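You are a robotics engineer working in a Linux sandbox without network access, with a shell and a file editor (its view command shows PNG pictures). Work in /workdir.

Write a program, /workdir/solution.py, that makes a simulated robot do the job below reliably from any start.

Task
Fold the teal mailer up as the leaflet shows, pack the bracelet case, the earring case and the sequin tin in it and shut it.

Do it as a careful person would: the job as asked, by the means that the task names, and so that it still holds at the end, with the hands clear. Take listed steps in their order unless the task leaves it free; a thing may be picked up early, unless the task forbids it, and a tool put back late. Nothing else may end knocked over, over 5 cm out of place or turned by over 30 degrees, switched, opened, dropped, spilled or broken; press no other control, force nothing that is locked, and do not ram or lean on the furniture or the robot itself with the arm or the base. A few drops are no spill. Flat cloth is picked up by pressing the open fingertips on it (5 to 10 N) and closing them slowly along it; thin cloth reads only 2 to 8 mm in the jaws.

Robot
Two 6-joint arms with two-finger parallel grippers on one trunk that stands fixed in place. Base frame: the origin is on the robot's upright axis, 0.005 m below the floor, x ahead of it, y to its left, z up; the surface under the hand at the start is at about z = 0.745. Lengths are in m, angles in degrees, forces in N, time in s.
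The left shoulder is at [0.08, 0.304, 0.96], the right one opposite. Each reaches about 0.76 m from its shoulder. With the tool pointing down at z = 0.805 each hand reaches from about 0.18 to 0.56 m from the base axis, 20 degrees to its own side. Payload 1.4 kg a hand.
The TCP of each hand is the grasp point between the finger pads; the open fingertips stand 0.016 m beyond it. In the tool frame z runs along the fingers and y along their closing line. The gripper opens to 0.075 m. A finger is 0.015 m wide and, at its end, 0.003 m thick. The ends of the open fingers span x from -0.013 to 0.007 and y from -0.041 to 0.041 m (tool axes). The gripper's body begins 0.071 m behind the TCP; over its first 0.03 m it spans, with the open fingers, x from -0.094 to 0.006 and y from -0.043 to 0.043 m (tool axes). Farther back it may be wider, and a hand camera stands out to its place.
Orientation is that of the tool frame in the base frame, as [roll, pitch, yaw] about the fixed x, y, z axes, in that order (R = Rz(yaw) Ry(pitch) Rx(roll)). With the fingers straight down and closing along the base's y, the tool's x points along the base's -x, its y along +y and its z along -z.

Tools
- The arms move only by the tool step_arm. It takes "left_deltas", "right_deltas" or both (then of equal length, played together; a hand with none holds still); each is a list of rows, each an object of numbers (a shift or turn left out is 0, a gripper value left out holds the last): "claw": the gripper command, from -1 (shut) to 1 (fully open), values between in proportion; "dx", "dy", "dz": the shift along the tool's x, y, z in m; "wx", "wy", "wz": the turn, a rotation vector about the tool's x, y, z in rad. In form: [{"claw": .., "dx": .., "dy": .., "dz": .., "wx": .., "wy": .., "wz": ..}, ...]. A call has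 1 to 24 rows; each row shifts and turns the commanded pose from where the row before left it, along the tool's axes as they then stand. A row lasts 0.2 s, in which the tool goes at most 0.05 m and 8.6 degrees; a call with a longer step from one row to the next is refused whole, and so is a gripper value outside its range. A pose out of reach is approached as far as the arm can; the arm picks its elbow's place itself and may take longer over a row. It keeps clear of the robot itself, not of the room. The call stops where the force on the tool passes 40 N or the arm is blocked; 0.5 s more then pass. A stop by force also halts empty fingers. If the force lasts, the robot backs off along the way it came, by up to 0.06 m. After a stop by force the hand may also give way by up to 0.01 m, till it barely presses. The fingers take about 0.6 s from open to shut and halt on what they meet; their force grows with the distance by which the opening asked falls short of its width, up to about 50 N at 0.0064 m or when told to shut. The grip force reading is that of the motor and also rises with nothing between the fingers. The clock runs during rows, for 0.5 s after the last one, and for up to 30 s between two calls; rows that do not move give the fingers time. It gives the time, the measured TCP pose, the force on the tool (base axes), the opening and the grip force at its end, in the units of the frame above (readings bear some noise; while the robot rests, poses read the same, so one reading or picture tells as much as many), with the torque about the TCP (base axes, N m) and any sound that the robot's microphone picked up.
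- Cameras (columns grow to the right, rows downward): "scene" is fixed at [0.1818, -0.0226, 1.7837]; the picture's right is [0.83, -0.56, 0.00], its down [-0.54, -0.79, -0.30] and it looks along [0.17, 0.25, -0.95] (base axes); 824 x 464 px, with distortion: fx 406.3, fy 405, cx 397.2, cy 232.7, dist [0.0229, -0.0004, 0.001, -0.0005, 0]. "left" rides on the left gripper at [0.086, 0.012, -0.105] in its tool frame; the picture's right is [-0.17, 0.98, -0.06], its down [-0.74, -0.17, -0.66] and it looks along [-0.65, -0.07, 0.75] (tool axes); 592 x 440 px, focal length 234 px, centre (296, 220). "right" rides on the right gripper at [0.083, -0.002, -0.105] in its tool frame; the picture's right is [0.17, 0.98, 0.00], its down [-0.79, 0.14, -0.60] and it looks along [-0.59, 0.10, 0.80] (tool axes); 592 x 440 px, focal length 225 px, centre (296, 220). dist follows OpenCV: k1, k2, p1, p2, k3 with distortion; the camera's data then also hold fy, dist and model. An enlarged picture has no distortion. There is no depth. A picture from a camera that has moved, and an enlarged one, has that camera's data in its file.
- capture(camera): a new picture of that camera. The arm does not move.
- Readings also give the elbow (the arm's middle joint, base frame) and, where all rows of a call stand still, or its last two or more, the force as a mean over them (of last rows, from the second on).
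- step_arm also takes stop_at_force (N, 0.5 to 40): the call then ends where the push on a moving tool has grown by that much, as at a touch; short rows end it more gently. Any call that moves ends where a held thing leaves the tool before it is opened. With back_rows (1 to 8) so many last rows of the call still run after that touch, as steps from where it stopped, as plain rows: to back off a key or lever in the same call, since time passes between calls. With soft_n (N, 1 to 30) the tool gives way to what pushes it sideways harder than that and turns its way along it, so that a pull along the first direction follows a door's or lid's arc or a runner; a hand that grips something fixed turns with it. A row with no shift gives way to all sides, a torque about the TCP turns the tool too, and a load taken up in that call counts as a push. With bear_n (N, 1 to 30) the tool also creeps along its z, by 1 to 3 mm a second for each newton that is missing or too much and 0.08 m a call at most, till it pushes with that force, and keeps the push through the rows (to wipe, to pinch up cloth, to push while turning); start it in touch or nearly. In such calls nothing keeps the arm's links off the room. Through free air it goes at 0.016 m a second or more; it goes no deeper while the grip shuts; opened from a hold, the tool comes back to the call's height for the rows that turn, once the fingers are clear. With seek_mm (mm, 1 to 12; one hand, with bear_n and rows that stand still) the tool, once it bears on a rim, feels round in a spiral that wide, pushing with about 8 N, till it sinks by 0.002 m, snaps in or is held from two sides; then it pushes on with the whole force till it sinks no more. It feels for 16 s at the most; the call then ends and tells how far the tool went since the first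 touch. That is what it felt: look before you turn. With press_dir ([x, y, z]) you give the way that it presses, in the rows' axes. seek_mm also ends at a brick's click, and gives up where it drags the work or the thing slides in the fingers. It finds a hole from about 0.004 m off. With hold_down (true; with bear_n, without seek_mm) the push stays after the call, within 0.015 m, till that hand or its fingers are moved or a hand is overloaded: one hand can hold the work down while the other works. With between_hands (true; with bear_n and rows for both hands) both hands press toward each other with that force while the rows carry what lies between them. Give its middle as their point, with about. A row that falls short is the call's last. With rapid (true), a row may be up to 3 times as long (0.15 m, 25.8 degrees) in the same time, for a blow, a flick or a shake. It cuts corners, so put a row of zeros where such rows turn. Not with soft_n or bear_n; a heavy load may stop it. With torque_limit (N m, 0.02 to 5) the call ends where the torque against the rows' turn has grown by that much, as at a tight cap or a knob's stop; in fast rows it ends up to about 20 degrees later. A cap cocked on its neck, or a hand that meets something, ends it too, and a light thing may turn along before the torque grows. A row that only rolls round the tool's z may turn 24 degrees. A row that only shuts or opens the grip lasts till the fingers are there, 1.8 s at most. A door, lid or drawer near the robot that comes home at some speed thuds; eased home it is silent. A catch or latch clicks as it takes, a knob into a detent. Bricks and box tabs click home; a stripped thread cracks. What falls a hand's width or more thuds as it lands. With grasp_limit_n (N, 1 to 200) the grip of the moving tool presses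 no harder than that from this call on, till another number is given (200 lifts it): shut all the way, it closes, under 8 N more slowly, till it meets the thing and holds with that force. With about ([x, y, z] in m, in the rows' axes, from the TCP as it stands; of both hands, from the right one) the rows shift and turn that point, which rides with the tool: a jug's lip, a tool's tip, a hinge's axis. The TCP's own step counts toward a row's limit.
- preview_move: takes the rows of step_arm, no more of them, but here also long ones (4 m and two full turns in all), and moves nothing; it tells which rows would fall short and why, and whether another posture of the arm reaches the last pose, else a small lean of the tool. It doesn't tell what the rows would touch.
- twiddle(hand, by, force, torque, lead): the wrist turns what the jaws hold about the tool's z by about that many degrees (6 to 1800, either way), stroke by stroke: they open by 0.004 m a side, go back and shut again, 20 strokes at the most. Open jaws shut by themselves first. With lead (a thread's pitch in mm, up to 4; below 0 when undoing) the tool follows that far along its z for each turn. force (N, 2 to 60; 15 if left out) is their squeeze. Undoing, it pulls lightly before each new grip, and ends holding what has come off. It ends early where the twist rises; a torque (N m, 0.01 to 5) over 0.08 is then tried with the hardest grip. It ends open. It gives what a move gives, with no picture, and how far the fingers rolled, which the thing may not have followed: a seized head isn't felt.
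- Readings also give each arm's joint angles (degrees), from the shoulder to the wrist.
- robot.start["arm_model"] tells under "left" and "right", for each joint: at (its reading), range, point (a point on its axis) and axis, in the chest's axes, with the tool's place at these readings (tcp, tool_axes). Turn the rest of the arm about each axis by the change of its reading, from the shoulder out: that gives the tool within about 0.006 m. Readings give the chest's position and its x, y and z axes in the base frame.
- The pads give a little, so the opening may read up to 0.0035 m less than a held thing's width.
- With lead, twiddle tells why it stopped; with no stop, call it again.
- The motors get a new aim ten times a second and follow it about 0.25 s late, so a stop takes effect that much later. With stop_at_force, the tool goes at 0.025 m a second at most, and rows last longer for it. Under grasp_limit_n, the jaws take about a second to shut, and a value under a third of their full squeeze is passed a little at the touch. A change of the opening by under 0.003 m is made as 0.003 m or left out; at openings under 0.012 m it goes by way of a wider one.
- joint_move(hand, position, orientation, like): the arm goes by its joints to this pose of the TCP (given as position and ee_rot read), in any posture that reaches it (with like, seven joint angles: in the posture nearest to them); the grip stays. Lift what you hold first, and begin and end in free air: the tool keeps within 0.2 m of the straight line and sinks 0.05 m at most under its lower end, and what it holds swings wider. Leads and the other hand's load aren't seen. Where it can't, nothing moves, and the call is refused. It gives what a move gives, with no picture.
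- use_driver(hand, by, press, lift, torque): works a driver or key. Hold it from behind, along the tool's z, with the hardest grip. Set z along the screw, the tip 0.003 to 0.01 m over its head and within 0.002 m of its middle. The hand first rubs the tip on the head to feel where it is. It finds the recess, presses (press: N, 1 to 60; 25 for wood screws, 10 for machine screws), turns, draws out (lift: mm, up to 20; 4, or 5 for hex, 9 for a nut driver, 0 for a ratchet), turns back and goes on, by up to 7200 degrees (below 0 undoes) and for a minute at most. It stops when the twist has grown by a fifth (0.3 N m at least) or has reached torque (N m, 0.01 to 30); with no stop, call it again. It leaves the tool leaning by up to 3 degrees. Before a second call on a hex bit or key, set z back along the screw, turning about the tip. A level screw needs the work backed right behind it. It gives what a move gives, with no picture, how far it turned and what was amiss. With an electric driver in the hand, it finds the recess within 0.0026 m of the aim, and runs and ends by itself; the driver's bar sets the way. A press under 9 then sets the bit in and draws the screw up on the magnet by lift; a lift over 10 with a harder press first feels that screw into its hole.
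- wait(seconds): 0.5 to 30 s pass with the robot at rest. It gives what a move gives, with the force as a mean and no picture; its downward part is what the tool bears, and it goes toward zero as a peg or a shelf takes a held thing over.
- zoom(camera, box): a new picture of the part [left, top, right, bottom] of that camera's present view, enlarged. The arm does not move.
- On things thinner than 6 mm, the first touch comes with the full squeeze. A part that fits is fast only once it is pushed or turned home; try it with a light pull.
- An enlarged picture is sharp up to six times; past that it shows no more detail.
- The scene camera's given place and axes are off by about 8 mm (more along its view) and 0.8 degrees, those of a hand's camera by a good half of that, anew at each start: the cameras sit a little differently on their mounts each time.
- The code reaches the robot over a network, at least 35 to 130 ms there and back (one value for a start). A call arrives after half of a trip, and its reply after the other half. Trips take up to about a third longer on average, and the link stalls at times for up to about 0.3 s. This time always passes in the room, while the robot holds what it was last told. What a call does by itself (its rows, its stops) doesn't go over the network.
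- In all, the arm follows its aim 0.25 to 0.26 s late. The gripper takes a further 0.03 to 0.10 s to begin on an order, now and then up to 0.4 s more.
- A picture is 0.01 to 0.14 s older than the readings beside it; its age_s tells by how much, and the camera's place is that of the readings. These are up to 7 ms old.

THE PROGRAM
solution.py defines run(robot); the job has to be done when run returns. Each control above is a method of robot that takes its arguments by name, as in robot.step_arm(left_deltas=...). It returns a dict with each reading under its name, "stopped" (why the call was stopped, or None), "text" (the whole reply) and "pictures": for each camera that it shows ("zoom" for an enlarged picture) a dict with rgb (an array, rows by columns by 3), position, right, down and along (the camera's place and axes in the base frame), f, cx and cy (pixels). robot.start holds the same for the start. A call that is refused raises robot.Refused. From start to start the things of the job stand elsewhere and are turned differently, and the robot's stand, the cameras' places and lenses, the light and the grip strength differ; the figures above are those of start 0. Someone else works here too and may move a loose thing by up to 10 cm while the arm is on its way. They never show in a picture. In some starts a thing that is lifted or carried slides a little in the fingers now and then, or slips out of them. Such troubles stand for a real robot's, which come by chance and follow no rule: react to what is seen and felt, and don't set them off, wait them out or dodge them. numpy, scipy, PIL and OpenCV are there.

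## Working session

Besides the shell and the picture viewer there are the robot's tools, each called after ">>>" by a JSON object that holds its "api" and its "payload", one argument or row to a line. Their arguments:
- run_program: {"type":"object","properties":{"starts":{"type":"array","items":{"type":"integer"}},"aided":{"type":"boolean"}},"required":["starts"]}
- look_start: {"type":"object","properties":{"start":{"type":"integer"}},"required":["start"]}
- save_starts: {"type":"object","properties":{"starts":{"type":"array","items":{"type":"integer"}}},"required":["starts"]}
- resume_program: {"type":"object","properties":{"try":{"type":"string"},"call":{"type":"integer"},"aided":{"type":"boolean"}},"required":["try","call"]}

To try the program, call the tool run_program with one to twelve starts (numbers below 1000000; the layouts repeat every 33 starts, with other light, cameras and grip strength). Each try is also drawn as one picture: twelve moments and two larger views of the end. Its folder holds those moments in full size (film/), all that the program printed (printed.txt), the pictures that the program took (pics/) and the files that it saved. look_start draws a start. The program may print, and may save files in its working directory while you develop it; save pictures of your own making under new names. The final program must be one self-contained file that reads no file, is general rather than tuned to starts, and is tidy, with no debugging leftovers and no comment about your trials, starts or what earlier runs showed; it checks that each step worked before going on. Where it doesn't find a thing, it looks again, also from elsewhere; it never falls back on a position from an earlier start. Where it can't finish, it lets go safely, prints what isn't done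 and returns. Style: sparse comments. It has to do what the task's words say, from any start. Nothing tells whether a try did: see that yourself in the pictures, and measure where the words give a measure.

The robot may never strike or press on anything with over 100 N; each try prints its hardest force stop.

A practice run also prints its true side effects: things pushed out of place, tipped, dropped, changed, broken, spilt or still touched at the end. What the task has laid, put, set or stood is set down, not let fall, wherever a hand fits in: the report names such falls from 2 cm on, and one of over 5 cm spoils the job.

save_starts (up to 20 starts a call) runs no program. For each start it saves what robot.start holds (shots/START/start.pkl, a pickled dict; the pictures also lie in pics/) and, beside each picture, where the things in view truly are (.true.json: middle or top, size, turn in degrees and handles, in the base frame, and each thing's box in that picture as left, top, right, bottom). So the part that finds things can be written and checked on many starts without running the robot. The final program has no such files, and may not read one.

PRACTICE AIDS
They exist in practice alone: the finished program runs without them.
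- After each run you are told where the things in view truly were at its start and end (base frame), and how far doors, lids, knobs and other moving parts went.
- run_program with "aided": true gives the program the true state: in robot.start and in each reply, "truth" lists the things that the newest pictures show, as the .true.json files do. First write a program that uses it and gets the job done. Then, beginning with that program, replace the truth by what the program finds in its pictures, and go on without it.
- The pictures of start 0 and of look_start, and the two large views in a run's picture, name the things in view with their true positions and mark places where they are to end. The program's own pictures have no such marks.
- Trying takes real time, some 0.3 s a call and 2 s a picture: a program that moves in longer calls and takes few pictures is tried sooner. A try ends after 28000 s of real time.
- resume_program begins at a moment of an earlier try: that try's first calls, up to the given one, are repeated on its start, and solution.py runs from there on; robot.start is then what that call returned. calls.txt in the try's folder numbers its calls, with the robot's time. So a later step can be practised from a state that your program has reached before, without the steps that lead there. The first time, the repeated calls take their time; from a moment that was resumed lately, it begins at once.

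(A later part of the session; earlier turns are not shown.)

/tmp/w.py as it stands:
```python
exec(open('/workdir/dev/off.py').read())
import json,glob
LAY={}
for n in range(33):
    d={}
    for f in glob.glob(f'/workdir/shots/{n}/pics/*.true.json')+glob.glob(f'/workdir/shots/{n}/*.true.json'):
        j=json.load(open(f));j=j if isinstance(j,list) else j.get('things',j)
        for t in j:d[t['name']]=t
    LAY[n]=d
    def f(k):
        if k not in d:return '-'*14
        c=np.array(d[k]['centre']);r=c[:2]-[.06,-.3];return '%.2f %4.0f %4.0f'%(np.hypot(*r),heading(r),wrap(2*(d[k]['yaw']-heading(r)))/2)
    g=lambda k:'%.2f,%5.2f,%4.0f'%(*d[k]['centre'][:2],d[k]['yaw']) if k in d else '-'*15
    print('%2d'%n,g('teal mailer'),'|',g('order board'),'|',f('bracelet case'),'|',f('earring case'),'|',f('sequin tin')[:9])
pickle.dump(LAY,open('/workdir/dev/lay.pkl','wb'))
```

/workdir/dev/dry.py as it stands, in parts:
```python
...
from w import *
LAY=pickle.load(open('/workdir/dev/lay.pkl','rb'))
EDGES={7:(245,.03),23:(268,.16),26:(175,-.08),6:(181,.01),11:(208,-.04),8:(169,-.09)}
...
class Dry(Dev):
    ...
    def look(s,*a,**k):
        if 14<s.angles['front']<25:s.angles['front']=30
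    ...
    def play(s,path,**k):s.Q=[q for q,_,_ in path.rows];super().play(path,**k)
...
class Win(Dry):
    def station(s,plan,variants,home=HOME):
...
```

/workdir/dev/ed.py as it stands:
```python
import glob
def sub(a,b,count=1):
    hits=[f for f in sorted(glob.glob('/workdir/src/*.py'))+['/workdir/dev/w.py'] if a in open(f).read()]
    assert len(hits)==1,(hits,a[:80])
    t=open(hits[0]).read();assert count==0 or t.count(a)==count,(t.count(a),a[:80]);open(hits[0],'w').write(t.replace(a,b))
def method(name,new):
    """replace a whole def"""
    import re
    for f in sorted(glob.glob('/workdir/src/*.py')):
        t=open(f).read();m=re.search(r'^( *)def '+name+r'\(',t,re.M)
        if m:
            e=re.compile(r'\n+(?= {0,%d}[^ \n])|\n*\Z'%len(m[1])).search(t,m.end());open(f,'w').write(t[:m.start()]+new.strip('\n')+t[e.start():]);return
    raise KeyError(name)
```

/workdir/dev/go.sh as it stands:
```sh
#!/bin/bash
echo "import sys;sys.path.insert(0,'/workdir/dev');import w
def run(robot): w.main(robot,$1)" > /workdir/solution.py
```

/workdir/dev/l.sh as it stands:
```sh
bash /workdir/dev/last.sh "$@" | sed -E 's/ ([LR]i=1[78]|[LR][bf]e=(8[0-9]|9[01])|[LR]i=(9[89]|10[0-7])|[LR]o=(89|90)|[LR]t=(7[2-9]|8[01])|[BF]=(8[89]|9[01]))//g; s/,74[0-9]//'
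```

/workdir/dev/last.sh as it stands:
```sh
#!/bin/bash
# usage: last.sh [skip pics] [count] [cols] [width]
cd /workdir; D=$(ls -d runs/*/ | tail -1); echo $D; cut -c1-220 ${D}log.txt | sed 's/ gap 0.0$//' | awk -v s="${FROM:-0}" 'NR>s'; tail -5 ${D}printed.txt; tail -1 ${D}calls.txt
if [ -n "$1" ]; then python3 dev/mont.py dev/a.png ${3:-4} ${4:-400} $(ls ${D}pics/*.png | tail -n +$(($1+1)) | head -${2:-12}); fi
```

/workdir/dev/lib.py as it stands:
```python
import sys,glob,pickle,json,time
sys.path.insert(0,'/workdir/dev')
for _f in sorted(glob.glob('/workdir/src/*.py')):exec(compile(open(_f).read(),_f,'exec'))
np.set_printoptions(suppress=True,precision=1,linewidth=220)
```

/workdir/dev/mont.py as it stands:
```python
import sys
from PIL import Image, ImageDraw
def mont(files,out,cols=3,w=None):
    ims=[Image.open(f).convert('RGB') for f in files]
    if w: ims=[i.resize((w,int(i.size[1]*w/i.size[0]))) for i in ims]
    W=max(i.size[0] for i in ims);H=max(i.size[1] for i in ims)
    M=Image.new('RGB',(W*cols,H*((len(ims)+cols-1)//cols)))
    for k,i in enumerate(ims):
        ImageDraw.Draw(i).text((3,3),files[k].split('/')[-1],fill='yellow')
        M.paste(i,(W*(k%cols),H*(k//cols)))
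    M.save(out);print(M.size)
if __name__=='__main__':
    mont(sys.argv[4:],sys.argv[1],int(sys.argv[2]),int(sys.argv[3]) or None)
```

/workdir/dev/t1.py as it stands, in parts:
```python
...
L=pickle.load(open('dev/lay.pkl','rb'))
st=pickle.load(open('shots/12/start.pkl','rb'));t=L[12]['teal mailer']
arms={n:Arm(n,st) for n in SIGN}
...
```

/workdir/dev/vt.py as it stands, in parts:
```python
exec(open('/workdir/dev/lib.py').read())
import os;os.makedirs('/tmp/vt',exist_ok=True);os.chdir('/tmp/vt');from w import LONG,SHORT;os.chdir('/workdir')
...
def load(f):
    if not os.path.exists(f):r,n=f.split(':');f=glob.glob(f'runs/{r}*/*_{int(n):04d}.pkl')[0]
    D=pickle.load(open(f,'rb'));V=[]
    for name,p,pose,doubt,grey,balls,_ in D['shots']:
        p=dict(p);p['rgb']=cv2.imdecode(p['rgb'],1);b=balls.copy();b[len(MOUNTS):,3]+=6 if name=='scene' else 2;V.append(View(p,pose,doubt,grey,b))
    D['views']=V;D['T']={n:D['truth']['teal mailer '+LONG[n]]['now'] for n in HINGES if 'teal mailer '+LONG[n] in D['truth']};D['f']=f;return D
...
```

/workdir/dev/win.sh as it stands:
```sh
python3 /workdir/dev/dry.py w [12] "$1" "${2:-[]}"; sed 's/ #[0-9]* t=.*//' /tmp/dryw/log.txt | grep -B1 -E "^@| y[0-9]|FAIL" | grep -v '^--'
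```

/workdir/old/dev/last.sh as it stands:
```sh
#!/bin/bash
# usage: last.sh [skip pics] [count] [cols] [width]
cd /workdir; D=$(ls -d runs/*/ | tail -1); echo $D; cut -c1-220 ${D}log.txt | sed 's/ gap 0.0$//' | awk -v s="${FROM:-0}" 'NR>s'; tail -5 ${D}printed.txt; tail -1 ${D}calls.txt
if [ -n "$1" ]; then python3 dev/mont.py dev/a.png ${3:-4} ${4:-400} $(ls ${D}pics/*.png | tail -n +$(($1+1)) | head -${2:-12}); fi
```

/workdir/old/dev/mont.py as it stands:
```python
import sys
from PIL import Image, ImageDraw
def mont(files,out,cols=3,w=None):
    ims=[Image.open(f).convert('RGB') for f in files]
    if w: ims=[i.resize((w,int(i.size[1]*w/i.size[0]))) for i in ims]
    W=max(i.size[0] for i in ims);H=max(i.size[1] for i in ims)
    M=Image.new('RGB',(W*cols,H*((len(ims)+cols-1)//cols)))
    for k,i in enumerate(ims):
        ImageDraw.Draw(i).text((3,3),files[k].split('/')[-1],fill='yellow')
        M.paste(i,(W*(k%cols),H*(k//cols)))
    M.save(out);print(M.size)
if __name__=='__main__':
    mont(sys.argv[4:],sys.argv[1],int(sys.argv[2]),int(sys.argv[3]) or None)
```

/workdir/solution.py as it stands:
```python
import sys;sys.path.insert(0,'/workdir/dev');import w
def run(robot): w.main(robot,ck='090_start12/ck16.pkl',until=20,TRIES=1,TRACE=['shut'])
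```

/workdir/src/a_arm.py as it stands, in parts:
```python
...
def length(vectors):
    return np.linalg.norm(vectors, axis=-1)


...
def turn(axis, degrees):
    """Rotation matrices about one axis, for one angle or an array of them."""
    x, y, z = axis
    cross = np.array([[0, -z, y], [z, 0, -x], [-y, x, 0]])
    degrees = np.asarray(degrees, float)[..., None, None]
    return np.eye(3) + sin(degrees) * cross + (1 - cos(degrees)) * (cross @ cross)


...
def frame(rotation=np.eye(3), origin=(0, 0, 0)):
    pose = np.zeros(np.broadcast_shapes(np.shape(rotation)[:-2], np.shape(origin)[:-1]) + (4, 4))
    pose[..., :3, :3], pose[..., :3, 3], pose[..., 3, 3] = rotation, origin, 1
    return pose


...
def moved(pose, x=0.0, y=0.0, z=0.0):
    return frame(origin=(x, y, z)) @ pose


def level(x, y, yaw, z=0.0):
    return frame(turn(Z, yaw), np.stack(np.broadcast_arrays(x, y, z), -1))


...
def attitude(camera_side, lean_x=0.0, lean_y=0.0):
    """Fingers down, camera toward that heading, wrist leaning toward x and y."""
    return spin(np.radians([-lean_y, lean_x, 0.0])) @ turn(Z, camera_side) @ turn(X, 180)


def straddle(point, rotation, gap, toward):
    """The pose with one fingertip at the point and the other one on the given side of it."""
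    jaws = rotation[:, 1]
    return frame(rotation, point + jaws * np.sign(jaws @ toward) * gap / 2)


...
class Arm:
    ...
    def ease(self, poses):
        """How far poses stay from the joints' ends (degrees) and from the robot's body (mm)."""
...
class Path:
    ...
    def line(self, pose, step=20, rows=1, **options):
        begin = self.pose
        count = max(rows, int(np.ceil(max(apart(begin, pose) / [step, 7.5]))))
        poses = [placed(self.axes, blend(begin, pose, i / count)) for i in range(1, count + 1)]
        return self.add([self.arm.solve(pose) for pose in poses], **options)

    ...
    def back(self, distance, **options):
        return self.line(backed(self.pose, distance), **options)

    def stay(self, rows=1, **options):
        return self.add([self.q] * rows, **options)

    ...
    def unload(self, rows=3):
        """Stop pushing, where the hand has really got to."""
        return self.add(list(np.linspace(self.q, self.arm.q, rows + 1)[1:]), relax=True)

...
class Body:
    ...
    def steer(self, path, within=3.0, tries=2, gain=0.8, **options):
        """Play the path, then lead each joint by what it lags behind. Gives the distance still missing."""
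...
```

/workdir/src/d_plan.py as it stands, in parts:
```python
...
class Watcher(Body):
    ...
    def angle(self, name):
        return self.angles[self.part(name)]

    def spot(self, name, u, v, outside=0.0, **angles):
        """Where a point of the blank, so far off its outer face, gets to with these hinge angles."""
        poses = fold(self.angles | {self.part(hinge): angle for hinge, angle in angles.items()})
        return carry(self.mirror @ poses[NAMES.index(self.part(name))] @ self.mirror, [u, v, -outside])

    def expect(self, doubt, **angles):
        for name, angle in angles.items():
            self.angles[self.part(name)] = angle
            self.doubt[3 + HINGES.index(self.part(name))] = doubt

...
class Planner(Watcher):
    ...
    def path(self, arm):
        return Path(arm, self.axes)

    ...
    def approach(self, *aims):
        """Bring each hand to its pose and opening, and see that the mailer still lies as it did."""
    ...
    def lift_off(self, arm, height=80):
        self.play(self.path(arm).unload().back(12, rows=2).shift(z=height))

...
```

```bash
cd /workdir && tail -42 runs/078*/log.txt | sed -E 's/ ([LR][bf]e=(8[0-9]|9[01])|[LR]i=(9[89]|10[0-7])|[LR]o=(89|90)|[LR]t=(7[2-9]|8[01]))//g' | cut -c1-200; cat dev/tv.py; cat dev/devkit.py | head -50
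```

```text
      t 102.6 lid 1.7 w 82.0 82.5 tilt 1
#556 lid 16 l at-20,18,158 err1,17,21 F1,3,10 g 27.8 0.8
      t 102.9 lid 5.0 w 82.0 82.5 tilt 0
#557 lid 27 l at-20,2,145 err1,25,31 F-0,2,12 g 31.0 1.3
      t 101.6 lid 8.3 w 82.0 82.5 tilt 0
#558 lid 39 l at-20,-11,129 err2,34,44 F-1,1,16 g 34.2 1.7
      t 102.9 lid 9.7 w 82.0 82.5 tilt 0
#559 lid 50 l at-20,-22,113 err3,49,57 F-1,0,16 g 34.6 3.2
      t 115.8 lid 9.7 w 82.0 82.5 tilt 1
#560 lid 61 l at-20,-30,96 err4,54,69 F-1,-0,16 g 34.8 4.9
      t 127.8 lid 10.5 w 82.0 82.5 tilt 0
#561 lid 73 l at-20,-35,78 err6,42,56 F-1,2,8 g 34.4 1.9
      t 113.8 lid 67.1 w 88.5 88.5 tilt 29
  #562 460,138,742 y-91 B=91 F=90 L=60 Lw=88 Rw=88 T=108
SAVED in 562
#563 free l at-20,-52,84 err-2,2,-3 F-2,-3,1 g 55.6 0.4
      t 98.3 lid 79.9 w 88.8 88.8 tilt 0
#564 down l at-20,-54,62 err1,3,-1 F-0,2,5 g 55.6 0.2
      t 97.9 lid 91.3 w 89.1 89.1 tilt 0
#565 press l at-20,-54,62 err1,3,-2 F-1,-0,10 g 55.6 0.1
      t 97.9 lid 91.3 w 89.1 89.1 tilt 0
#566 press l at-20,-54,62 err0,2,-3 F-1,-0,14 g 55.6 0.1
      t 98.0 lid 91.4 w 89.1 89.1 tilt 0
#567 press l at-20,-54,62 err1,2,-4 F-0,1,19 g 55.6 0.1
      t 98.2 lid 91.4 w 89.1 89.1 tilt 0
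  #568 444,141,742 y-90 B=91 F=89 L=91 Lw=89 Rw=89 T=98
  #570 444,141,742 y-90 F=89 L=90 Lw=89 Rw=89 T=98
SAVED shut 570
  #572 444,141,742 y-90 F=89 L=90 Lw=89 Rw=89 T=98
"""tv.py from to keys [run]: compact trace"""
import sys,glob,re
D=sorted(glob.glob(f'/workdir/runs/{sys.argv[4] if len(sys.argv)>4 else ""}*/'))[-1];K=sys.argv[3].split(',');last=None;o=[]
for l in open(D+'trace.txt'):
    w=l.split();n=int(w[0][1:])
    if int(sys.argv[1])<=n<=int(sys.argv[2]):
        d=dict(x.split('=') for x in w if '=' in x);d['p']=' '.join(x for x in w[1:] if '=' not in x);v='/'.join(d.get(k,'') for k in K)
        if v!=last and v.strip('/'):o.append(f'#{n}:{v}');last=v
print(' '.join(o))
import pickle,numpy as np,time
np.set_printoptions(suppress=True,precision=1,linewidth=220)
LOG=open('log.txt','w');TRACE=open('trace.txt','w')
def log(*a): print(*a,file=LOG);LOG.flush()
SHORT={'front wall':'F','back wall':'B','lid':'L','tuck flap':'T'}
for s in('left','right'):
    for k,v in {'front ear':'fe','back ear':'be','outer wall':'o','wall top':'t','inner wall':'i','lid wing':'w'}.items():SHORT[s+' '+k]=s[0].upper()+v
def truthline(tr):
    o=[]
    for t in tr:
        n=t['name']
        if n=='teal mailer':o.insert(0,"%.0f,%.0f,%.0f"%tuple(np.array(t['centre'])*1e3)+f" y{t['yaw']:.0f}"+(f" t{t['tilt']}" if t['tilt'] else ''))
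        elif n[12:] in SHORT and abs(t.get('now',0))>.5:o.append(f"{SHORT[n[12:]]}={t['now']:.0f}")
    return ' '.join(o[:1]+sorted(o[1:]))
class Spy:
    """Counts calls, keeps replies and logs what is unusual."""
    def __init__(s,robot,n=0):s._r=robot;s.start=robot.start;s.Refused=robot.Refused;s.n=n;s.truth={};s.calls=[];s.t=0;s._tr(robot.start)
    def _tr(s,r):
        for t in r.get('truth') or []:s.truth[t['name']]=t
    def __getattr__(s,k):
        f=getattr(s._r,k)
        def g(**a):
            try:r=f(**a)
            except s.Refused as e:log('   REFUSED',k,str(e)[:200]);raise
            s.n+=1;s._tr(r);s.t=r.get('time_s',s.t);s.last=r
            if r.get('truth'):print(f'#{s.n}',truthline(r['truth']),file=TRACE,flush=True)
            if k not in('capture','zoom'):
                x=[l for l in r['text'].split('\n') if not l.startswith(('time_s','left_','right_','chest','left joints allow','right joints allow','stops so far'))]
                if x:log(f'  #{s.n} !!',' | '.join(x)[:300])
            return r
        return g
```

```bash
cd /workdir && cat > /tmp/p.py <<'EOF'
import sys;sys.path.insert(0,'dev')
from ed import *
method('astride_tuck','''
    def astride_tuck(self, lid, tuck=122, outside=0):
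        """The pose and opening with one finger on the tuck flap and one behind the lid."""
        point = self.spot("tuck", 20, 289, 1.5 + outside, tuck=tuck, lid=lid)
        hinge = self.spot("lid", 20, 243.9, HALF_CARD, lid=lid) - point
        lean = turn(X, max(18, lid + tuck / 2 - 93))
        _, jaws, up = lean.T
        normal = turn(X, self.angle("back") + lid) @ Z
        gap = max(hinge @ jaws, hinge @ normal / (jaws @ normal) if hinge @ up > 0 else 0)
        gap += np.interp(tuck, [100, 122], [14, 0])
        return straddle(point, lean @ attitude(0), gap, Y), gap
''')
method('shut','''
    def shut(self):
        """Swing the lid down with the tuck flap pinched in, let the flap out behind the front wall, and press."""
        def entry():
            return self.astride_tuck(self.angle("lid"), self.angle("tuck"), 18)

        def plan(arm):
            return {arm: [entry()[0], *(self.astride_tuck(lid)[0] for lid in (5, 40, 70)),
                          frame(attitude(0), (20, -45, 64))]}

        arm, = self.station(plan, [(0, side, arm) for side, arm in self.arms.items()])
        self.approach((arm, *entry()))
        begin = self.angle("lid")
        pose, gap = entry()
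        self.steer(self.path(arm).line(pose, gap=gap), within=1.5)
        for lid, tuck in np.vstack([np.linspace((begin, self.angle("tuck")), (begin + 12, 122), 5)[1:],
                                    np.linspace((begin + 12, 122), (70, 122), 8)[1:]]):
            pose, gap = self.astride_tuck(lid, tuck)
            self.steer(self.path(arm).line(pose, rows=3, gap=gap, force=-3 * Z), tries=1, gain=0.5)
        rear = pose[:3, 3] + turn(X, 38) @ Y * gap / 2

        def on_lid(lid, lean, gap):
            point = self.spot("lid", 20, 124.5 + length(rear[1:] - [61.5, 63]), HALF_CARD, lid=lid)
            return straddle(point, turn(X, lean) @ attitude(0), gap, -Y)

        for key in ((70, 30, gap), (70, 22, gap), (71, 14, gap + 4), (73, 7, gap + 10), (76, 0, 68)):
            self.play(self.path(arm).line(on_lid(*key), rows=2, gap=key[2]))
        self.play(self.path(arm).line(on_lid(90, 0, 68), rows=8).stay(4, force=-9 * Z).stay(2))
        self.play(self.path(arm).unload().back(12, rows=8))
        self.lift_off(arm)
        self.expect(10, lid=89, tuck=88)
        self.look(arm, unsure=["lid"])
''')
EOF
python3 /tmp/p.py && bash dev/win.sh "[19]" "[(417,109,-89)]"; bash dev/go.sh "ck='092_start12/ck19.pkl',until=20,TRIES=1,TRACE=['shut']"
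```

```text
[19] shut the lid
@(417, 109, -89) 0 ['left'] l: card8@4,0
 y0: 148 x320-420 a-160..-20 | y80: 168 x320-480 a-150..-15 | y160: 212 x320-500 a-135..-5 | y240: 224 x320-520 a-120..0 | y320: 206 x320-520 a-110..0 |
```

>>> {"api": "resume_program", "payload": {
  "try": "092_start12",
  "call": 666,
  "aided": true
}}

```text
start 12: the program ran to its end; ended at 1203 s after 48 calls; force stops 0; side effects: none; picture: runs/093_start12/film.png
truly, at the start (base frame, m): teal mailer middle [0.4, 0.095, 0.742], turned -98.0 degrees; bracelet case middle [0.498, -0.207, 0.758], turned 96.0 degrees; teal mailer inside top [0.404, 0.094, 0.744], turned -98.0 degrees; earring case middle [0.388, -0.193, 0.758], turned 134.0 degrees; sequin tin middle [0.317, -0.218, 0.758], turned -92.0 degrees; teal mailer front wall middle [0.308, 0.107, 0.742], turned to 0.0 degrees (shut 90.0, open 0.0); teal mailer left front ear middle [0.326, 0.228, 0.742], turned to -0.0 degrees (shut 90.0, open 0.0); teal mailer right front ear middle [0.293, -0.014, 0.742], turned to -0.0 degrees (shut 90.0, open 0.0); teal mailer left outer wall middle [0.418, 0.223, 0.742], turned to 0.0 degrees (shut 90.0, open 0.0); teal mailer right outer wall middle [0.383, -0.034, 0.742], turned to 0.0 degrees (shut 90.0, open 0.0); teal mailer back wall middle [0.492, 0.082, 0.742], turned to -0.0 degrees (shut 90.0, open 0.0); teal mailer left wall top middle [0.422, 0.258, 0.742], turned to 0.0 degrees (shut 90.0, open 0.0); teal mailer right wall top middle [0.378, -0.069, 0.742], turned to 0.0 degrees (shut 90.0, open 0.0); teal mailer right inner wall middle [0.373, -0.103, 0.742], turned to 0.0 degrees (shut 90.0, open 0.0); order board middle [0.418, -0.208, 0.745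], turned -89.0 degrees; teal mailer left inner wall middle [0.427, 0.292, 0.742], turned to 0.0 degrees (shut 90.0, open 0.0)
truly, at the end (base frame, m): teal mailer middle [0.417, 0.109, 0.742], turned -89.0 degrees; order board middle [0.418, -0.208, 0.745], turned -89.0 degrees; polishing cloth middle [0.604, 0.684, 0.758], its own corners [[0.66, 0.756, 0.741], [0.609, 0.767, 0.748], [0.575, 0.592, 0.741], [0.685, 0.665, 0.754]], 29% lying open; teal mailer left wall top middle [0.415, 0.204, 0.806], turned to 78.9 degrees (shut 90.0, open 0.0); teal mailer right wall top middle [0.418, 0.014, 0.806], turned to 73.2 degrees (shut 90.0, open 0.0); teal mailer left front ear middle [0.381, 0.203, 0.773], turned to 89.6 degrees (shut 90.0, open 0.0); teal mailer right front ear middle [0.384, 0.013, 0.773], turned to 89.6 degrees (shut 90.0, open 0.0); teal mailer left outer wall middle [0.415, 0.207, 0.774], turned to 89.7 degrees (shut 90.0, open 0.0); teal mailer right outer wall middle [0.418, 0.01, 0.774], turned to 89.8 degrees (shut 90.0, open 0.0); teal mailer left inner wall middle [0.415, 0.2, 0.775], turned to 100.4 degrees (shut 90.0, open 0.0); teal mailer left lid wing middle [0.416, 0.194, 0.779], turned to 93.0 degrees (shut 90.0, open 0.0); teal mailer right inner wall middle [0.418, 0.017, 0.776], turned to 105.9 degrees (shut 90.0, open 0.0); teal mailer right lid wing middle [0.418, 0.023, 0.779], turned to 93.6 degrees (shut 90.0, open 0.0)
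truly, parts that move: teal mailer front wall turns from 90 (shut) to 0 (open) degrees: 0 at the start, 0 to 90.2 on the way, 89.2 at the end; teal mailer left front ear turns from 90 (shut) to 0 (open) degrees: -0 at the start, -0 to 89.6 on the way, 89.6 at the end; teal mailer right front ear turns from 90 (shut) to 0 (open) degrees: -0 at the start, -0 to 89.6 on the way, 89.6 at the end; teal mailer left outer wall turns from 90 (shut) to 0 (open) degrees: 0 at the start, 0 to 89.7 on the way, 89.7 at the end; teal mailer right outer wall turns from 90 (shut) to 0 (open) degrees: 0 at the start, 0 to 89.8 on the way, 89.8 at the end; teal mailer back wall turns from 90 (shut) to 0 (open) degrees: -0 at the start, -0 to 91.2 on the way, 91.2 at the end; teal mailer left wall top turns from 90 (shut) to 0 (open) degrees: 0 at the start, 0 to 78.9 on the way, 78.9 at the end; teal mailer right wall top turns from 90 (shut) to 0 (open) degrees: 0 at the start, 0 to 73.2 on the way, 73.2 at the end
```

```bash
cd /workdir && bash dev/l.sh | grep -v -E "_front|tow"
```

```text
runs/093_start12/
[19] shut the lid #666 t=0 real=0
  station 0 left ['left']
  #669 417,109 y-89 L=-12 Lw=93 Rw=94 T=59 |504,0.59 e-2,2,-0
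    ~671 shut l [ 21  78 223] lag [ 0  0 -5] g20 417,109 y-89 L=-12 Lw=93 Rw=94 T=59
    ~673 shut l [ 20  78 224] lag [-1  0 -3] g20 417,109 y-89 L=-12 Lw=93 Rw=94 T=59
    ~675 shut l [ 23  64 204] lag [ 1 -1 -3] g47 417,109 y-89 L=-7 Lw=93 Rw=94 T=77
    ~677 shut l [ 23  58 196] lag [ 1 -1  0] g56 417,109 y-89 L=-3 Lw=93 Rw=94 T=88
    ~679 shut l [ 23  51 184] lag [ 1 -1  2] g56 417,109 y-89 L=-1 Lw=93 Rw=94 T=103
    ~681 shut l [ 22  49 171] lag [1 2 5] g45 417,109 y-89 Lw=93 Rw=94 T=119
    ~683 shut l [ 22  28 158] lag [ 0 -2  0] g42 417,109 y-89 L=10 Lw=93 Rw=94 T=122
    ~685 shut l [ 22  14 149] lag [0 1 2] g39 417,109 y-89 L=17 Lw=93 Rw=94 T=123
    ~687 shut l [ 21   6 139] lag [-1  5  5] g40 417,109 y-89 L=22 Lw=93 Rw=94 T=126
    ~689 shut l [ 21  -1 124] lag [-1  6  5] g44 417,109 y-89 L=30 Lw=93 Rw=94 T=128
    ~691 shut l [ 21  -9 107] lag [-1  4  3] g47 418,109 y-89 L=41 Lw=93 Rw=94 T=128
    ~693 shut l [ 21 -20  88] lag [-1  0 -2] g48 418,109 y-89 L=58 Lw=93 Rw=94 T=126
    ~695 shut l [ 21 -24  71] lag [-1 -1 -4] g48 418,109 y-89 L=70 Lw=93 Rw=94 T=125
    ~697 shut l [ 22 -24  74] lag [ 0 -1 -3] g48 417,109 y-89 L=69 Lw=93 Rw=94 T=122
    ~699 shut l [ 22 -26  77] lag [ 0 -1 -3] g48 417,109 y-89 L=69 Lw=93 Rw=94 T=119
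    ~701 shut l [ 23 -28  80] lag [ 1  0 -2] g52 417,109 y-89 L=69 Lw=93 Rw=94 T=110
    ~703 shut l [ 22 -30  82] lag [0 2 0] g58 417,109 y-89 L=69 Lw=93 Rw=94 T=103
    ~705 shut l [ 22 -34  84] lag [0 5 2] g68 417,109 y-89 L=69 Lw=93 Rw=94 T=103
    ~707 shut l [ 20 -39  60] lag [-2  2 -5] g68 417,109 y-89 L=91 Lw=93 Rw=94 T=89
    ~709 shut l [ 21 -38  70] lag [ 0  1 -1] g68 417,109 y-89 L=91 Lw=93 Rw=94 T=89
    ~711 lift_off l [ 20 -38 160] lag [-1  0 -2] g68 417,109 y-89 L=91 Lw=93 Rw=94 T=89
  #714 417,109 y-89 L=91 Lw=93 Rw=94 T=89 |923,0.84 e-2,-1,-0
DONE #714 t=1203 real=72
714 1202.7 s zoom
```

```bash
cd /workdir
cp -r src old/src_093; ls runs/093_start12/film | tail -3; python3 dev/mont.py dev/a.png 2 500 $(ls runs/093_start12/pics/*.png | tail -2)
```

```text
09_1157s.png
10_1203s.png
11_1203s.png
(1000, 371)
```

View /workdir/dev/a.png

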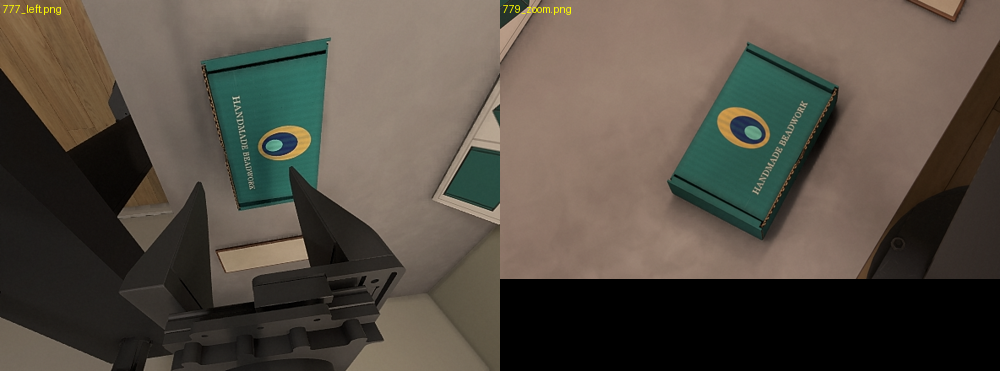

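```bash
cd /workdir && cat src/c_sight.py
```

```text
# ------------------------------------------------------------------- sight

def tint(rgb):
    """Red and blue against green, as logarithms."""
    light = np.log(rgb.astype(np.float32) + 8)
    return light[..., ::2] - light[..., 1:2]


def grey_of(picture):
    colours = tint(picture["rgb"])
    return np.median(colours[(picture["rgb"].max(-1) > 70) & (np.abs(colours[..., 0]) < 0.4)], axis=0)


def pick(image, pixels, outside=0):
    """The image's values at these pixels."""
    grid = np.float32(pixels).reshape(-1, *pixels.shape[-2:])
    values = cv2.remap(image, grid, None, cv2.INTER_LINEAR, borderValue=outside)
    return values.reshape(pixels.shape[:-1] + image.shape[2:])


def project(lens, points):
    """Pixels of points that are given in a camera's axes."""
    x, y = np.moveaxis(np.clip(points[..., :2] / np.maximum(points[..., 2:], 1), -3, 3), -1, 0)
    k1, k2, p1, p2, k3 = np.zeros(5) if lens.get("dist") is None else lens["dist"]
    square = x * x + y * y
    bulge = 1 + square * (k1 + square * (k2 + square * k3)) + 2 * (p1 * y + p2 * x)
    return np.stack([(x * bulge + p2 * square) * lens["f"] + lens["cx"] - 0.5,
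                     (y * bulge + p1 * square) * lens.get("fy", lens["f"]) + lens["cy"] - 0.5], -1)


class View:
    """A picture, the pose of its camera, and how far that pose may be off (mm, degrees)."""

    def __init__(self, picture, pose, doubt, grey, balls):
        self.picture, self.pose, self.doubt = picture, pose, np.repeat(doubt, 3)
        self.rgb = cv2.GaussianBlur(picture["rgb"].astype(np.float32), (0, 0), 0.7)
        self.tint = tint(self.rgb) - np.float32(grey)
        self.teal = np.clip((-self.tint[..., 0] - 0.15) / 0.2, 0, 1)
        self.green = np.maximum(self.rgb[..., 1] - self.rgb[..., 0] * np.float32(np.exp(-grey[0])), 0)
        y, x = np.indices(self.teal.shape)[:, 2::4, 2::4] + 0.5
        self.rays = unit(np.stack([x - picture["cx"], y - picture["cy"], 0 * x + picture["f"]], -1))
        self.hidden = self.covered(balls)

    def pixels(self, points):
        return project(self.picture, carry(invert(self.pose), points))

    def covered(self, balls):
        """Where these balls stand in the way."""
        middles, radii = carry(invert(self.pose), balls[:, :3]), balls[:, 3]
        tangent = (middles ** 2).sum(1) - radii ** 2
        apart_from_lens = tangent > 30 ** 2
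        met = (self.rays @ middles[apart_from_lens].T > np.sqrt(tangent[apart_from_lens])).any(-1)
        return cv2.resize(cv2.dilate(np.float32(met), np.ones((3, 3))), self.teal.shape[::-1])

    def mismatch(self, panels):
        """How much of the picture is teal beside these panels, or not teal on them, as a share of its teal."""
        seen = self.hidden[2::4, 2::4] < 0.5
        teal = self.teal[2::4, 2::4][seen]
        return np.abs(teal - np.isfinite(cast(panels, np.zeros(3), self.rays[seen]))).sum() / (teal.sum() + 800)

    def edges(self, box, angles, change, span):
        """For each edge point in sight: how it shifts with each unknown, and how well each shift suits."""
        into = invert(self.pose @ nudge(change))
        panels = into @ box @ fold(angles)
        own = panels[EDGE_PANEL]
        points, outward, normal = each(own, EDGE) + own[:, :3, 3], each(own, EDGE_OUT), own[:, :3, 2]
        facing = -(unit(points) * normal).sum(1)
        points = points + HALF_CARD * normal * np.sign(facing)[:, None]
        pixels = project(self.picture, points)
        rates = np.stack([project(self.picture, points + axis) - pixels for axis in np.eye(3)], 1)
        across = unit((np.cross(normal, outward)[..., None] * rates).sum(1)[:, ::-1] * [1, -1])
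        across *= np.sign(((outward[..., None] * rates).sum(1) * across).sum(1))[:, None]
        slope = (rates * across[:, None]).sum(-1)

        def depth(shift):
            return cast(panels, np.zeros(3), unit(points + shift * unit(slope)))

        lone = np.isinf(depth(3.5)) & np.isinf(depth(7))
        cut = EDGE_NEIGHBOUR < 0
        bent = (normal * panels[EDGE_NEIGHBOUR, :3, 2]).sum(1) < cos(35)
        ends = lone | cut & ((unit(points) * outward).sum(1) < -0.3)
        inside = depth(-2.5)
        keep = ((cut | bent) & (np.abs(facing) > 0.08) & (points[:, 2] > 30) & (inside < np.inf)
                & (depth(0) > length(points) - 6) & (pick(self.hidden, pixels, 1) < 0.5))
        if not keep.any():
            return np.zeros((0, len(HINGES) + 9)), np.zeros((0, 4 * span + 1))

        axes = np.vstack([panels[0, :3, 2], each(panels[1:], np.cross([PANELS[n][2] for n in HINGES], Z))])
        pivots = each(panels, np.array([place * way for _, place, way, _ in PANELS.values()])) + panels[:, :3, 3]
        turning = np.radians((np.cross(axes, points[:, None] - pivots) * slope[:, None]).sum(-1))
        turning[:, 1:] *= HANGS_ON[EDGE_PANEL]
        shifts = np.c_[slope @ panels[0, :3, :2], turning, -slope, np.radians(np.cross(slope, points))]
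        return shifts[keep], self.profiles(pixels[keep], across[keep], span, ends[keep, None], lone[keep, None])

    def profiles(self, pixels, across, span, ends, lone):
        """How much like the card's edge the picture looks, each half pixel along these lines."""
        line = pixels[:, None] + np.arange(-span - 4, span + 4.1, 0.5)[:, None] * across[:, None]
        green, teal, hidden = pick(self.green, line), pick(self.teal, line), pick(self.hidden, line, 1)

        def at(values, shift):
            return values[:, 8 + shift:values.shape[1] - 8 + shift]

        drop = (at(green, -2) - at(green, 2)) / (np.maximum(at(green, -5), at(green, 5)) + 8)
        match = np.where(ends, np.maximum(drop, 0), np.abs(drop)) * at(teal, -5) * (1 - 0.8 * lone * at(teal, 8))
        return np.where(at(hidden, 0) > 0.5, 0.1, np.tanh(match))


def search(shifts, profiles, state, doubt):
    """The change of the unknowns that puts the most edge points on edges."""
    middle, rows = profiles.shape[1] // 2, np.arange(len(profiles))[:, None]
    width = middle // 8 | 1
    merit = np.pad(cv2.blur(cv2.dilate(np.float32(profiles), np.ones((1, width))), (width, 1)), ((0, 0), (1, 1)))
    singles = np.eye(len(state))[:, None] * np.linspace(-3, 3, 61)[:, None]
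    places = np.array(list(product(np.linspace(-2.5, 2.5, 15), repeat=3))) @ np.eye(len(state))[:3]
    step = np.zeros(len(state))
    for moves in [places, *singles[3:3 + len(HINGES)], places / 5]:
        trials = step + moves * doubt
        cells = np.clip(2 * shifts @ trials.T + middle + 1.5, 0, 2 * middle + 2).astype(int)
        step = trials[np.argmax(merit[rows, cells].sum(0) - (((state + trials) / doubt) ** 2).sum(1))]
    return step


def polish(shifts, profiles, state, doubt):
    """The change of the unknowns that brings edge points onto the nearest edges, and the doubt that is left."""
    middle, rows = profiles.shape[1] // 2, np.arange(len(profiles))
    peak = np.argmax((profiles * (1 - 0.4 * np.abs(np.linspace(-1, 1, 2 * middle + 1))))[:, 1:-1], 1) + 1
    before, best, after = (profiles[rows, peak + k] for k in (-1, 0, 1))
    miss = (peak - middle + np.clip((after - before) / np.maximum(4 * best - 2 * before - 2 * after, 1e-3), -1, 1)) / 2
    step = np.zeros(len(state))
    for _ in range(4):
        weight = (best > 0.15) * best / (1 + (middle / 6) ** 2) / (1 + ((miss - shifts @ step) * 8 / middle) ** 2)
        spread = np.linalg.inv(shifts.T * weight @ shifts + np.diag(doubt ** -2.0))
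        step = spread @ (shifts.T * weight @ miss - state / doubt ** 2)
    return step, np.sqrt(np.diag(spread)), np.sum(best > 0.25)


class Fit:
    """The mailer's model laid on the edges in some views. The doubt is that of its x, y, yaw and hinges."""

    def __init__(self, views, box, angles, doubt):
        count = len(doubt)
        doubt = np.concatenate([doubt] + [view.doubt for view in views])
        state = np.zeros(len(doubt))
        for span in (60, 40, 24, 12, 7, 4, 3):
            self.box = box @ level(*state[:3])
            self.angles = {name: angles[name] + change for name, change in zip(HINGES, state[3:])}
            changes = state[count:].reshape(-1, 6)
            self.cameras = [view.pose @ nudge(change) for view, change in zip(views, changes)]
            found = [view.edges(self.box, self.angles, change, span) for view, change in zip(views, changes)]
            shifts = np.vstack([np.c_[own[:, :count], np.kron(which, own[:, count:])]
                                for which, (own, _) in zip(np.eye(len(views)), found)])
            profiles = np.vstack([own for _, own in found])
            if span > 20 and len(profiles):
                state += search(shifts, profiles, state, doubt)
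            else:
                step, left, self.matched = polish(shifts, profiles, state, doubt)
                state += step
        self.doubt, self.share = left[:count], self.matched / max(len(profiles), 1)
        mismatch = sum(view.mismatch(invert(camera) @ self.box @ fold(self.angles))
                       for view, camera in zip(views, self.cameras))
        self.score = self.matched - 0.2 * len(profiles) - 500 * mismatch


# -------------------------------------------------------------------- room

CELL = 4
GRID = np.stack(np.meshgrid(np.arange(0, 940, CELL), np.arange(-760, 900, CELL), 0.0, indexing="ij"), -1)[:, :, 0]
MOUNTS = np.array([[60, y, z, 62] for y in (-300, 300) for z in (870, 930, 990)])


def disc(radius):
    return cv2.getStructuringElement(cv2.MORPH_ELLIPSE, (2 * radius + 1,) * 2)


def from_above(view, height):
    """The pixels of a level grid, and which of its cells the robot leaves in sight."""
    cells, lens = GRID + height * Z, view.pose[:3, 3]
    pixels = view.pixels(cells)
    seen = pick(view.hidden, pixels, 1) < 0.05
    for top in (800, 850):
        x, y, _ = np.moveaxis(cells + (lens - cells) * (top - height) / (lens[2] - height), -1, 0)
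        seen &= (x > 165) | (np.abs(y) > 445)
    return pixels, seen


def find_mailer(view, box, angles, yaws):
    """The pose at which the mailer's shape covers the most teal, or None."""
    height, lens = box[2, 3], view.pose[:3, 3] - box[:3, 3]
    pixels, seen = from_above(view, height)
    teal = (pick(view.teal, pixels) > 0.5) & (pick(view.tint, pixels)[..., 1] < 0.3)
    votes = np.float32(seen * (2.0 * teal - 1))
    outlines = [carry(pose, outline) for pose, outline in zip(fold(angles), OUTLINES)]
    best, pose = 0.2, None
    for yaw in yaws:
        card = np.zeros((171, 171), np.float32)
        for outline in outlines:
            rays = outline @ turn(Z, yaw).T - lens
            cv2.fillPoly(card, [np.int32((lens - rays * lens[2] / rays[:, 2:])[:, 1::-1] / CELL + 85.5)], 1)
        score = cv2.filter2D(votes, -1, 2 * card - cv2.dilate(card, disc(4)), borderType=cv2.BORDER_CONSTANT)
        if score.max() / card.sum() > best:
            best, pose = score.max() / card.sum(), level(*GRID.reshape(-1, 3)[score.argmax(), :2], yaw, height)
    return pose


class Room:
    """The table's front edge and what stands on the table beside the mailer."""

    def __init__(self, views, box, things):
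        self.height = box[2, 3]
        colours, contrast = np.full(GRID.shape, np.nan, np.float32), np.full(GRID.shape[:2], np.inf)
        for view in views:
            pixels, seen = from_above(view, self.height)
            light = np.log(cv2.GaussianBlur(pick(view.rgb, pixels), (0, 0), 0.7) + 8)
            steps = cv2.morphologyEx(light, cv2.MORPH_GRADIENT, disc(1)).max(-1)
            seen = cv2.erode(np.uint8(seen), disc(3)) > 0
            colours[seen], contrast[seen] = np.fmax(colours, light)[seen], np.minimum(contrast, steps)[seen]
        card = cv2.dilate(np.uint8(panel_at(carry(invert(box), GRID)) >= 0), disc(3)) > 0
        colours[card] = np.nan
        self.edge = self.front_edge(colours, box)
        rough = np.uint8((contrast > 0.13) & np.isfinite(contrast) & ~card & (self.depth(GRID) > 16))
        _, labels, stats, _ = cv2.connectedComponentsWithStats(rough)
        self.clutter = (rough > 0) & (stats[labels, cv2.CC_STAT_AREA] > 25)
        cells = GRID[::2, ::2][self.clutter[::2, ::2]]
        middles = np.reshape([pose[:2, 3] for pose in things.values()], (-1, 2))
        tall = cells[length(cells[:, None, :2] - middles).min(1, initial=np.inf) > 110]
        self.fixed = np.vstack([cells + 4 * Z] + [tall[::2] + z * Z for z in range(25, 200, 25)]) + self.height * Z
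        self.set_out(things)

    def set_out(self, things):
        self.obstacles = cKDTree(np.vstack([self.fixed] + [carry(pose, rim(name)) for name, pose in things.items()]))

    @staticmethod
    def front_edge(colours, box):
        """The line x = a + b y across which the colour changes the most steadily."""
        a, b = np.meshgrid(np.arange(100, 420, 3.0), np.arange(-0.4, 0.4, 0.01))
        y = np.arange(-450, 750, 8.0)
        cells = (np.stack(np.broadcast_arrays(y, a[..., None] + b[..., None] * y), -1) - GRID[0, 0, 1::-1]) / CELL
        step = np.abs(pick(colours, cells + [0, 1.5], np.nan) - pick(colours, cells - [0, 1.5], np.nan)).max(-1)
        beyond = np.abs(pick(colours, cells + [0, 9], np.nan) - pick(colours, cells + [0, 2], np.nan)).max(-1)
        score = np.nansum(np.minimum(step, 0.2) - np.minimum(beyond, 0.2) - 0.04, -1)
        score[a + b * box[1, 3] > box[0, 3] - 50] = 0
        best = score.argmax()
        return (a.flat[best], b.flat[best]) if score.max() > 1 else (150.0, 0.0)

    def depth(self, points):
        """How far points lie behind the table's front edge."""
        return points[..., 0] - self.edge[0] - self.edge[1] * points[..., 1]


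# ------------------------------------------------------------------ things

THICK, BOARD = 17, 9
# Length, width, the turn after which it looks the same, and tint.
THINGS = {
    "bracelet case": (100, 40, 180, (0.27, 0.49)),
    "earring case": (50, 50, 90, (0.86, 0.03)),
    "sequin tin": (44, 44, 15, (0.21, -0.77)),
}
COMPASS = turn(Z, np.arange(0, 360, 15)) @ X


def corners(name):
    """The corners of a thing's coloured part, from the middle of its underside."""
    long, wide, period, _ = THINGS[name]
    if period < 90:
        return (wide / 2 - 2.5) * COMPASS + THICK * Z
    return np.array(list(product((-long / 2, long / 2), (-wide / 2, wide / 2), (4, THICK))))


def rim(name):
    """Points round a thing's top."""
    long, wide, period, _ = THINGS[name]
    ring = COMPASS if period < 90 else COMPASS / np.abs(COMPASS).max(1)[:, None]
    return ring * [long / 2, wide / 2, 0] + THICK * Z


def find_thing(view, name, height):
    """How badly the best patch of its colour suits its shape (mm), and the pose that this gives."""
    *_, period, colour = THINGS[name]
    along = view.tint @ np.float32(unit(colour))
    lens, ways, best = view.picture, COMPASS[:, :2].T, (np.inf, None)
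    mask = np.uint8((along > 0.45 * length(colour)) & (along > cos(28) * length(view.tint)))
    mask = cv2.morphologyEx(mask, cv2.MORPH_CLOSE, disc(1 + int(4 * lens["f"] / (view.pose[2, 3] - height))))
    patches, _ = cv2.findContours(mask, cv2.RETR_EXTERNAL, cv2.CHAIN_APPROX_NONE)
    for patch in sorted(patches, key=cv2.contourArea)[-6:]:
        x, y = patch.mean((0, 1))
        ray = view.pose[:3, :3] @ [x - lens["cx"], y - lens["cy"], lens["f"]]
        scale = (height + THICK - view.pose[2, 3]) / min(ray[2], -1e-3)
        middle, extent = view.pose[:3, 3] + scale * ray, (patch[:, 0] @ ways).max(0) + 0.4
        if not 400 < cv2.contourArea(patch) * scale ** 2 < 12000 or scale > 4:
            continue

        def misfit(place):
            return scale * ((view.pixels(carry(level(*place, height), corners(name))) @ ways).max(0) - extent)

        guess = min(([*middle[:2], yaw] for yaw in range(0, period, 15)), key=lambda place: length(misfit(place)))
        result = least_squares(misfit, guess, max_nfev=12)
        error = result.fun.std() + abs(result.fun.mean()) / 4
        if error < best[0]:
            best = error, level(*result.x, height)
    return best
```

```bash
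cd /workdir && cat > /tmp/q.py <<'EOF'
exec(open('/workdir/dev/lib.py').read())
LAY=pickle.load(open('/workdir/dev/lay.pkl','rb'))
st=pickle.load(open('shots/12/start.pkl','rb'));A={n:Arm(n,st) for n in SIGN}
print(A['right'].limits.T)
for n,T in LAY.items() if isinstance(LAY,dict) else enumerate(LAY):
    t=T['teal mailer'];o='%2d M%d,%d,%d '%(n,*np.array(t['centre'][:2])*1e3,t['yaw'])
    b=T.get('order board')
    if b:o+='b%d '%b['yaw']
    for k in THINGS:
        P=level(*np.array(T[k]['centre'][:2])*1e3,T[k]['yaw'],t['centre'][2]*1e3+8);per=THINGS[k][2]
        y,l=(v.ravel() for v in np.meshgrid(range(0,360,per),range(-40,31,5)))
        G=P@frame(turn(Z,y)@turn(Y,l)@attitude(0),4.5*Z);o+='| %d,%d'%tuple(P[:2,3])+(',%d'%(T[k]['yaw']%180) if per==180 else '')
        for s in('right','left'):
            e=np.minimum(A[s].ease(G),A[s].ease(moved(G,z=70)));ok=e>2
            if s=='right' or not okr:o+=f' {s[0]}'+(f'{l[ok].min()}..{l[ok].max()}' if ok.any() else f'NO{e.max():.0f}')
            okr=ok.any() and l[ok].max()>=10
    print(o.replace(' r-40..30',''))
EOF
python3 /tmp/q.py
```

```text
[[-145.  -85.   22.  -85.    5. -115.]
 [ 170.  115.  172.   85.  175.  115.]]
 0 M313,252,-47 b-93 | 460,-31,32 r5..30| 335,-6 r-20..30| 271,-7
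 1 M364,125,-90 b96 | 287,-121,22 r-30..10| 392,-113| 469,-104
 2 M468,107,-176 b-145 | 423,-353,69| 375,-254| 321,-170
 3 M441,228,-104 b-96 | 570,-175,155 r15..30| 453,-131| 361,-133
 4 M431,388,-49 | 592,-25,120 rNO-8 lNO-8| 513,22 r25..30| 443,87
 5 M438,118,-114 b-98 | 470,-264,171 r-10..30| 352,-247| 288,-221
 6 M407,87,-100 b69 | 309,-118,21 r-25..15| 408,-137| 497,-183
 7 M391,213,-75 b-105 | 577,-140,148 r20..30| 465,-141| 374,-126
 8 M342,377,-92 b-84 | 446,-93,143| 344,-93 r-35..30| 272,-100
 9 M413,-24,-92 b-124 | 477,-353,109| 396,-315| 317,-267
10 M418,217,-80 | 507,-218,131| 461,-131| 406,-85
11 M358,213,-69 b-131 | 398,-190,161 r-25..30| 323,-123| 265,-56
12 M400,95,-98 b-89 | 498,-207,96| 388,-193| 317,-218
13 M471,214,-88 b113 | 507,-190,101| 616,-161| 683,-96 rNO-8 lNO-8
14 M332,359,-117 b-10 | 398,-28,160| 390,-108| 369,-195
15 M419,93,-77 b-96 | 520,-243,37 r0..30| 390,-217| 308,-218
16 M466,-9,-64 b58 | 431,-294,22 r-15..30| 534,-333| 576,-418
17 M414,-60,-80 | 499,-391,100| 404,-334| 359,-278
18 M359,254,-87 | 411,-125,160 r-20..30| 518,-143| 594,-106
19 M329,140,-123 b-89 | 511,-142,4 r0..30| 403,-164| 325,-138
20 M462,245,-101 b100 | 347,-81,102| 437,-71 r-10..30| 544,-61
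21 M422,95,-71 b99 | 437,-150,162 r-15..30| 534,-124 r5..30| 621,-108
22 M428,252,-101 b-92 | 550,-58,6 r20..30| 449,-55 r-5..30| 362,-89
23 M469,121,-75 b-100 | 538,-290,136 r0..30| 416,-265| 330,-278
24 M458,162,-68 b58 | 414,-104,145| 509,-188| 556,-234
25 M413,279,-125 b-96 | 558,-40,141 r-40..-20 l30..30| 465,-18| 369,-36
26 M327,155,-90 b73 | 367,-185,157 r-30..30| 464,-226| 534,-235
27 M375,22,-96 b-126 | 425,-367,179 r-15..30| 359,-309| 280,-254
28 M316,206,-80 | 527,-137,134| 433,-160| 345,-151
29 M358,162,-54 b-91 | 528,-131,20 r5..30| 420,-105| 334,-126
30 M297,360,-70 b107 | 388,-35,15 r-10..30| 500,-6 r15..30| 568,1
31 M403,79,-108 b-123 | 464,-286,151 r-15..30| 365,-242| 281,-215
32 M434,-34,-84 b94 | 372,-341,22 r-25..30| 472,-320 r-15..30| 552,-334
```

```bash
cd /workdir && cat > /tmp/q.py <<'EOF'
exec(open('/workdir/dev/lib.py').read())
LAY=pickle.load(open('/workdir/dev/lay.pkl','rb'))
N=list(THINGS)
for n,k in [(4,0),(4,1),(13,2),(25,0),(7,0),(22,0),(21,2),(30,2)]:
    st=pickle.load(open(f'shots/{n}/start.pkl','rb'));A={n:Arm(n,st) for n in SIGN};T=LAY[n];k=N[k];t=T['teal mailer']
    P=level(*np.array(T[k]['centre'][:2])*1e3,T[k]['yaw'],t['centre'][2]*1e3+8);per=THINGS[k][2]
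    y,l=(v.ravel() for v in np.meshgrid(range(0,360,per),range(-40,46,5)));o=f'{n} {k[:4]} z{P[2,3]:.0f}'
    for s in SIGN:
      for tilt in(0,8,15):
        e=np.max([np.minimum(A[s].ease(G),A[s].ease(moved(G,z=20))) for tt in(-tilt,tilt) for G in [P@frame(turn(Z,y)@turn(X,tt)@turn(Y,l)@attitude(0),4.5*Z)]],0);ok=e>0
        o+=f' {s[0]}{tilt}:'+(f'{l[ok].min()}..{l[ok].max()}' if ok.any() else f'NO{e.max():.0f}')
    print(o)
EOF
python3 /tmp/q.py; ls shots | tr '\n' ' '
```

```text
4 brac z752 l0:35..45 l8:30..45 l15:30..45 r0:NO-8 r8:NO-8 r15:NO-0
4 earr z752 l0:-40..45 l8:-40..45 l15:-40..45 r0:20..45 r8:10..45 r15:5..45
13 sequ z749 l0:NO-8 l8:NO-8 l15:NO-8 r0:40..45 r8:40..45 r15:35..45
25 brac z756 l0:30..45 l8:30..45 l15:25..45 r0:-40..45 r8:-40..45 r15:-40..45
7 brac z743 l0:45..45 l8:45..45 l15:45..45 r0:15..45 r8:5..45 r15:0..45
22 brac z749 l0:35..45 l8:30..45 l15:20..45 r0:15..45 r8:15..45 r15:10..45
21 sequ z742 l0:NO-8 l8:NO-8 l15:45..45 r0:-40..45 r8:-40..45 r15:-40..45
30 sequ z753 l0:-40..45 l8:-40..45 l15:-40..45 r0:-40..45 r8:-40..45 r15:-40..45
0 1 10 11 12 13 14 15 16 17 18 19 2 20 21 22 23 24 25 26 27 28 29 3 30 31 32 4 5 6 7 8 9 
```

>>> {"api": "save_starts", "payload": {
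  "starts": [37,70,46,79,58,45]
}}

```text
shots/37: start.pkl, pics/000_scene.true.json, pics/000_right.true.json, pics/000_left.true.json
shots/70: start.pkl, pics/000_scene.true.json, pics/000_right.true.json, pics/000_left.true.json
shots/46: start.pkl, pics/000_scene.true.json, pics/000_right.true.json, pics/000_left.true.json
shots/79: start.pkl, pics/000_scene.true.json, pics/000_right.true.json, pics/000_left.true.json
shots/58: start.pkl, pics/000_scene.true.json, pics/000_right.true.json, pics/000_left.true.json
shots/45: start.pkl, pics/000_scene.true.json, pics/000_right.true.json, pics/000_left.true.json
```

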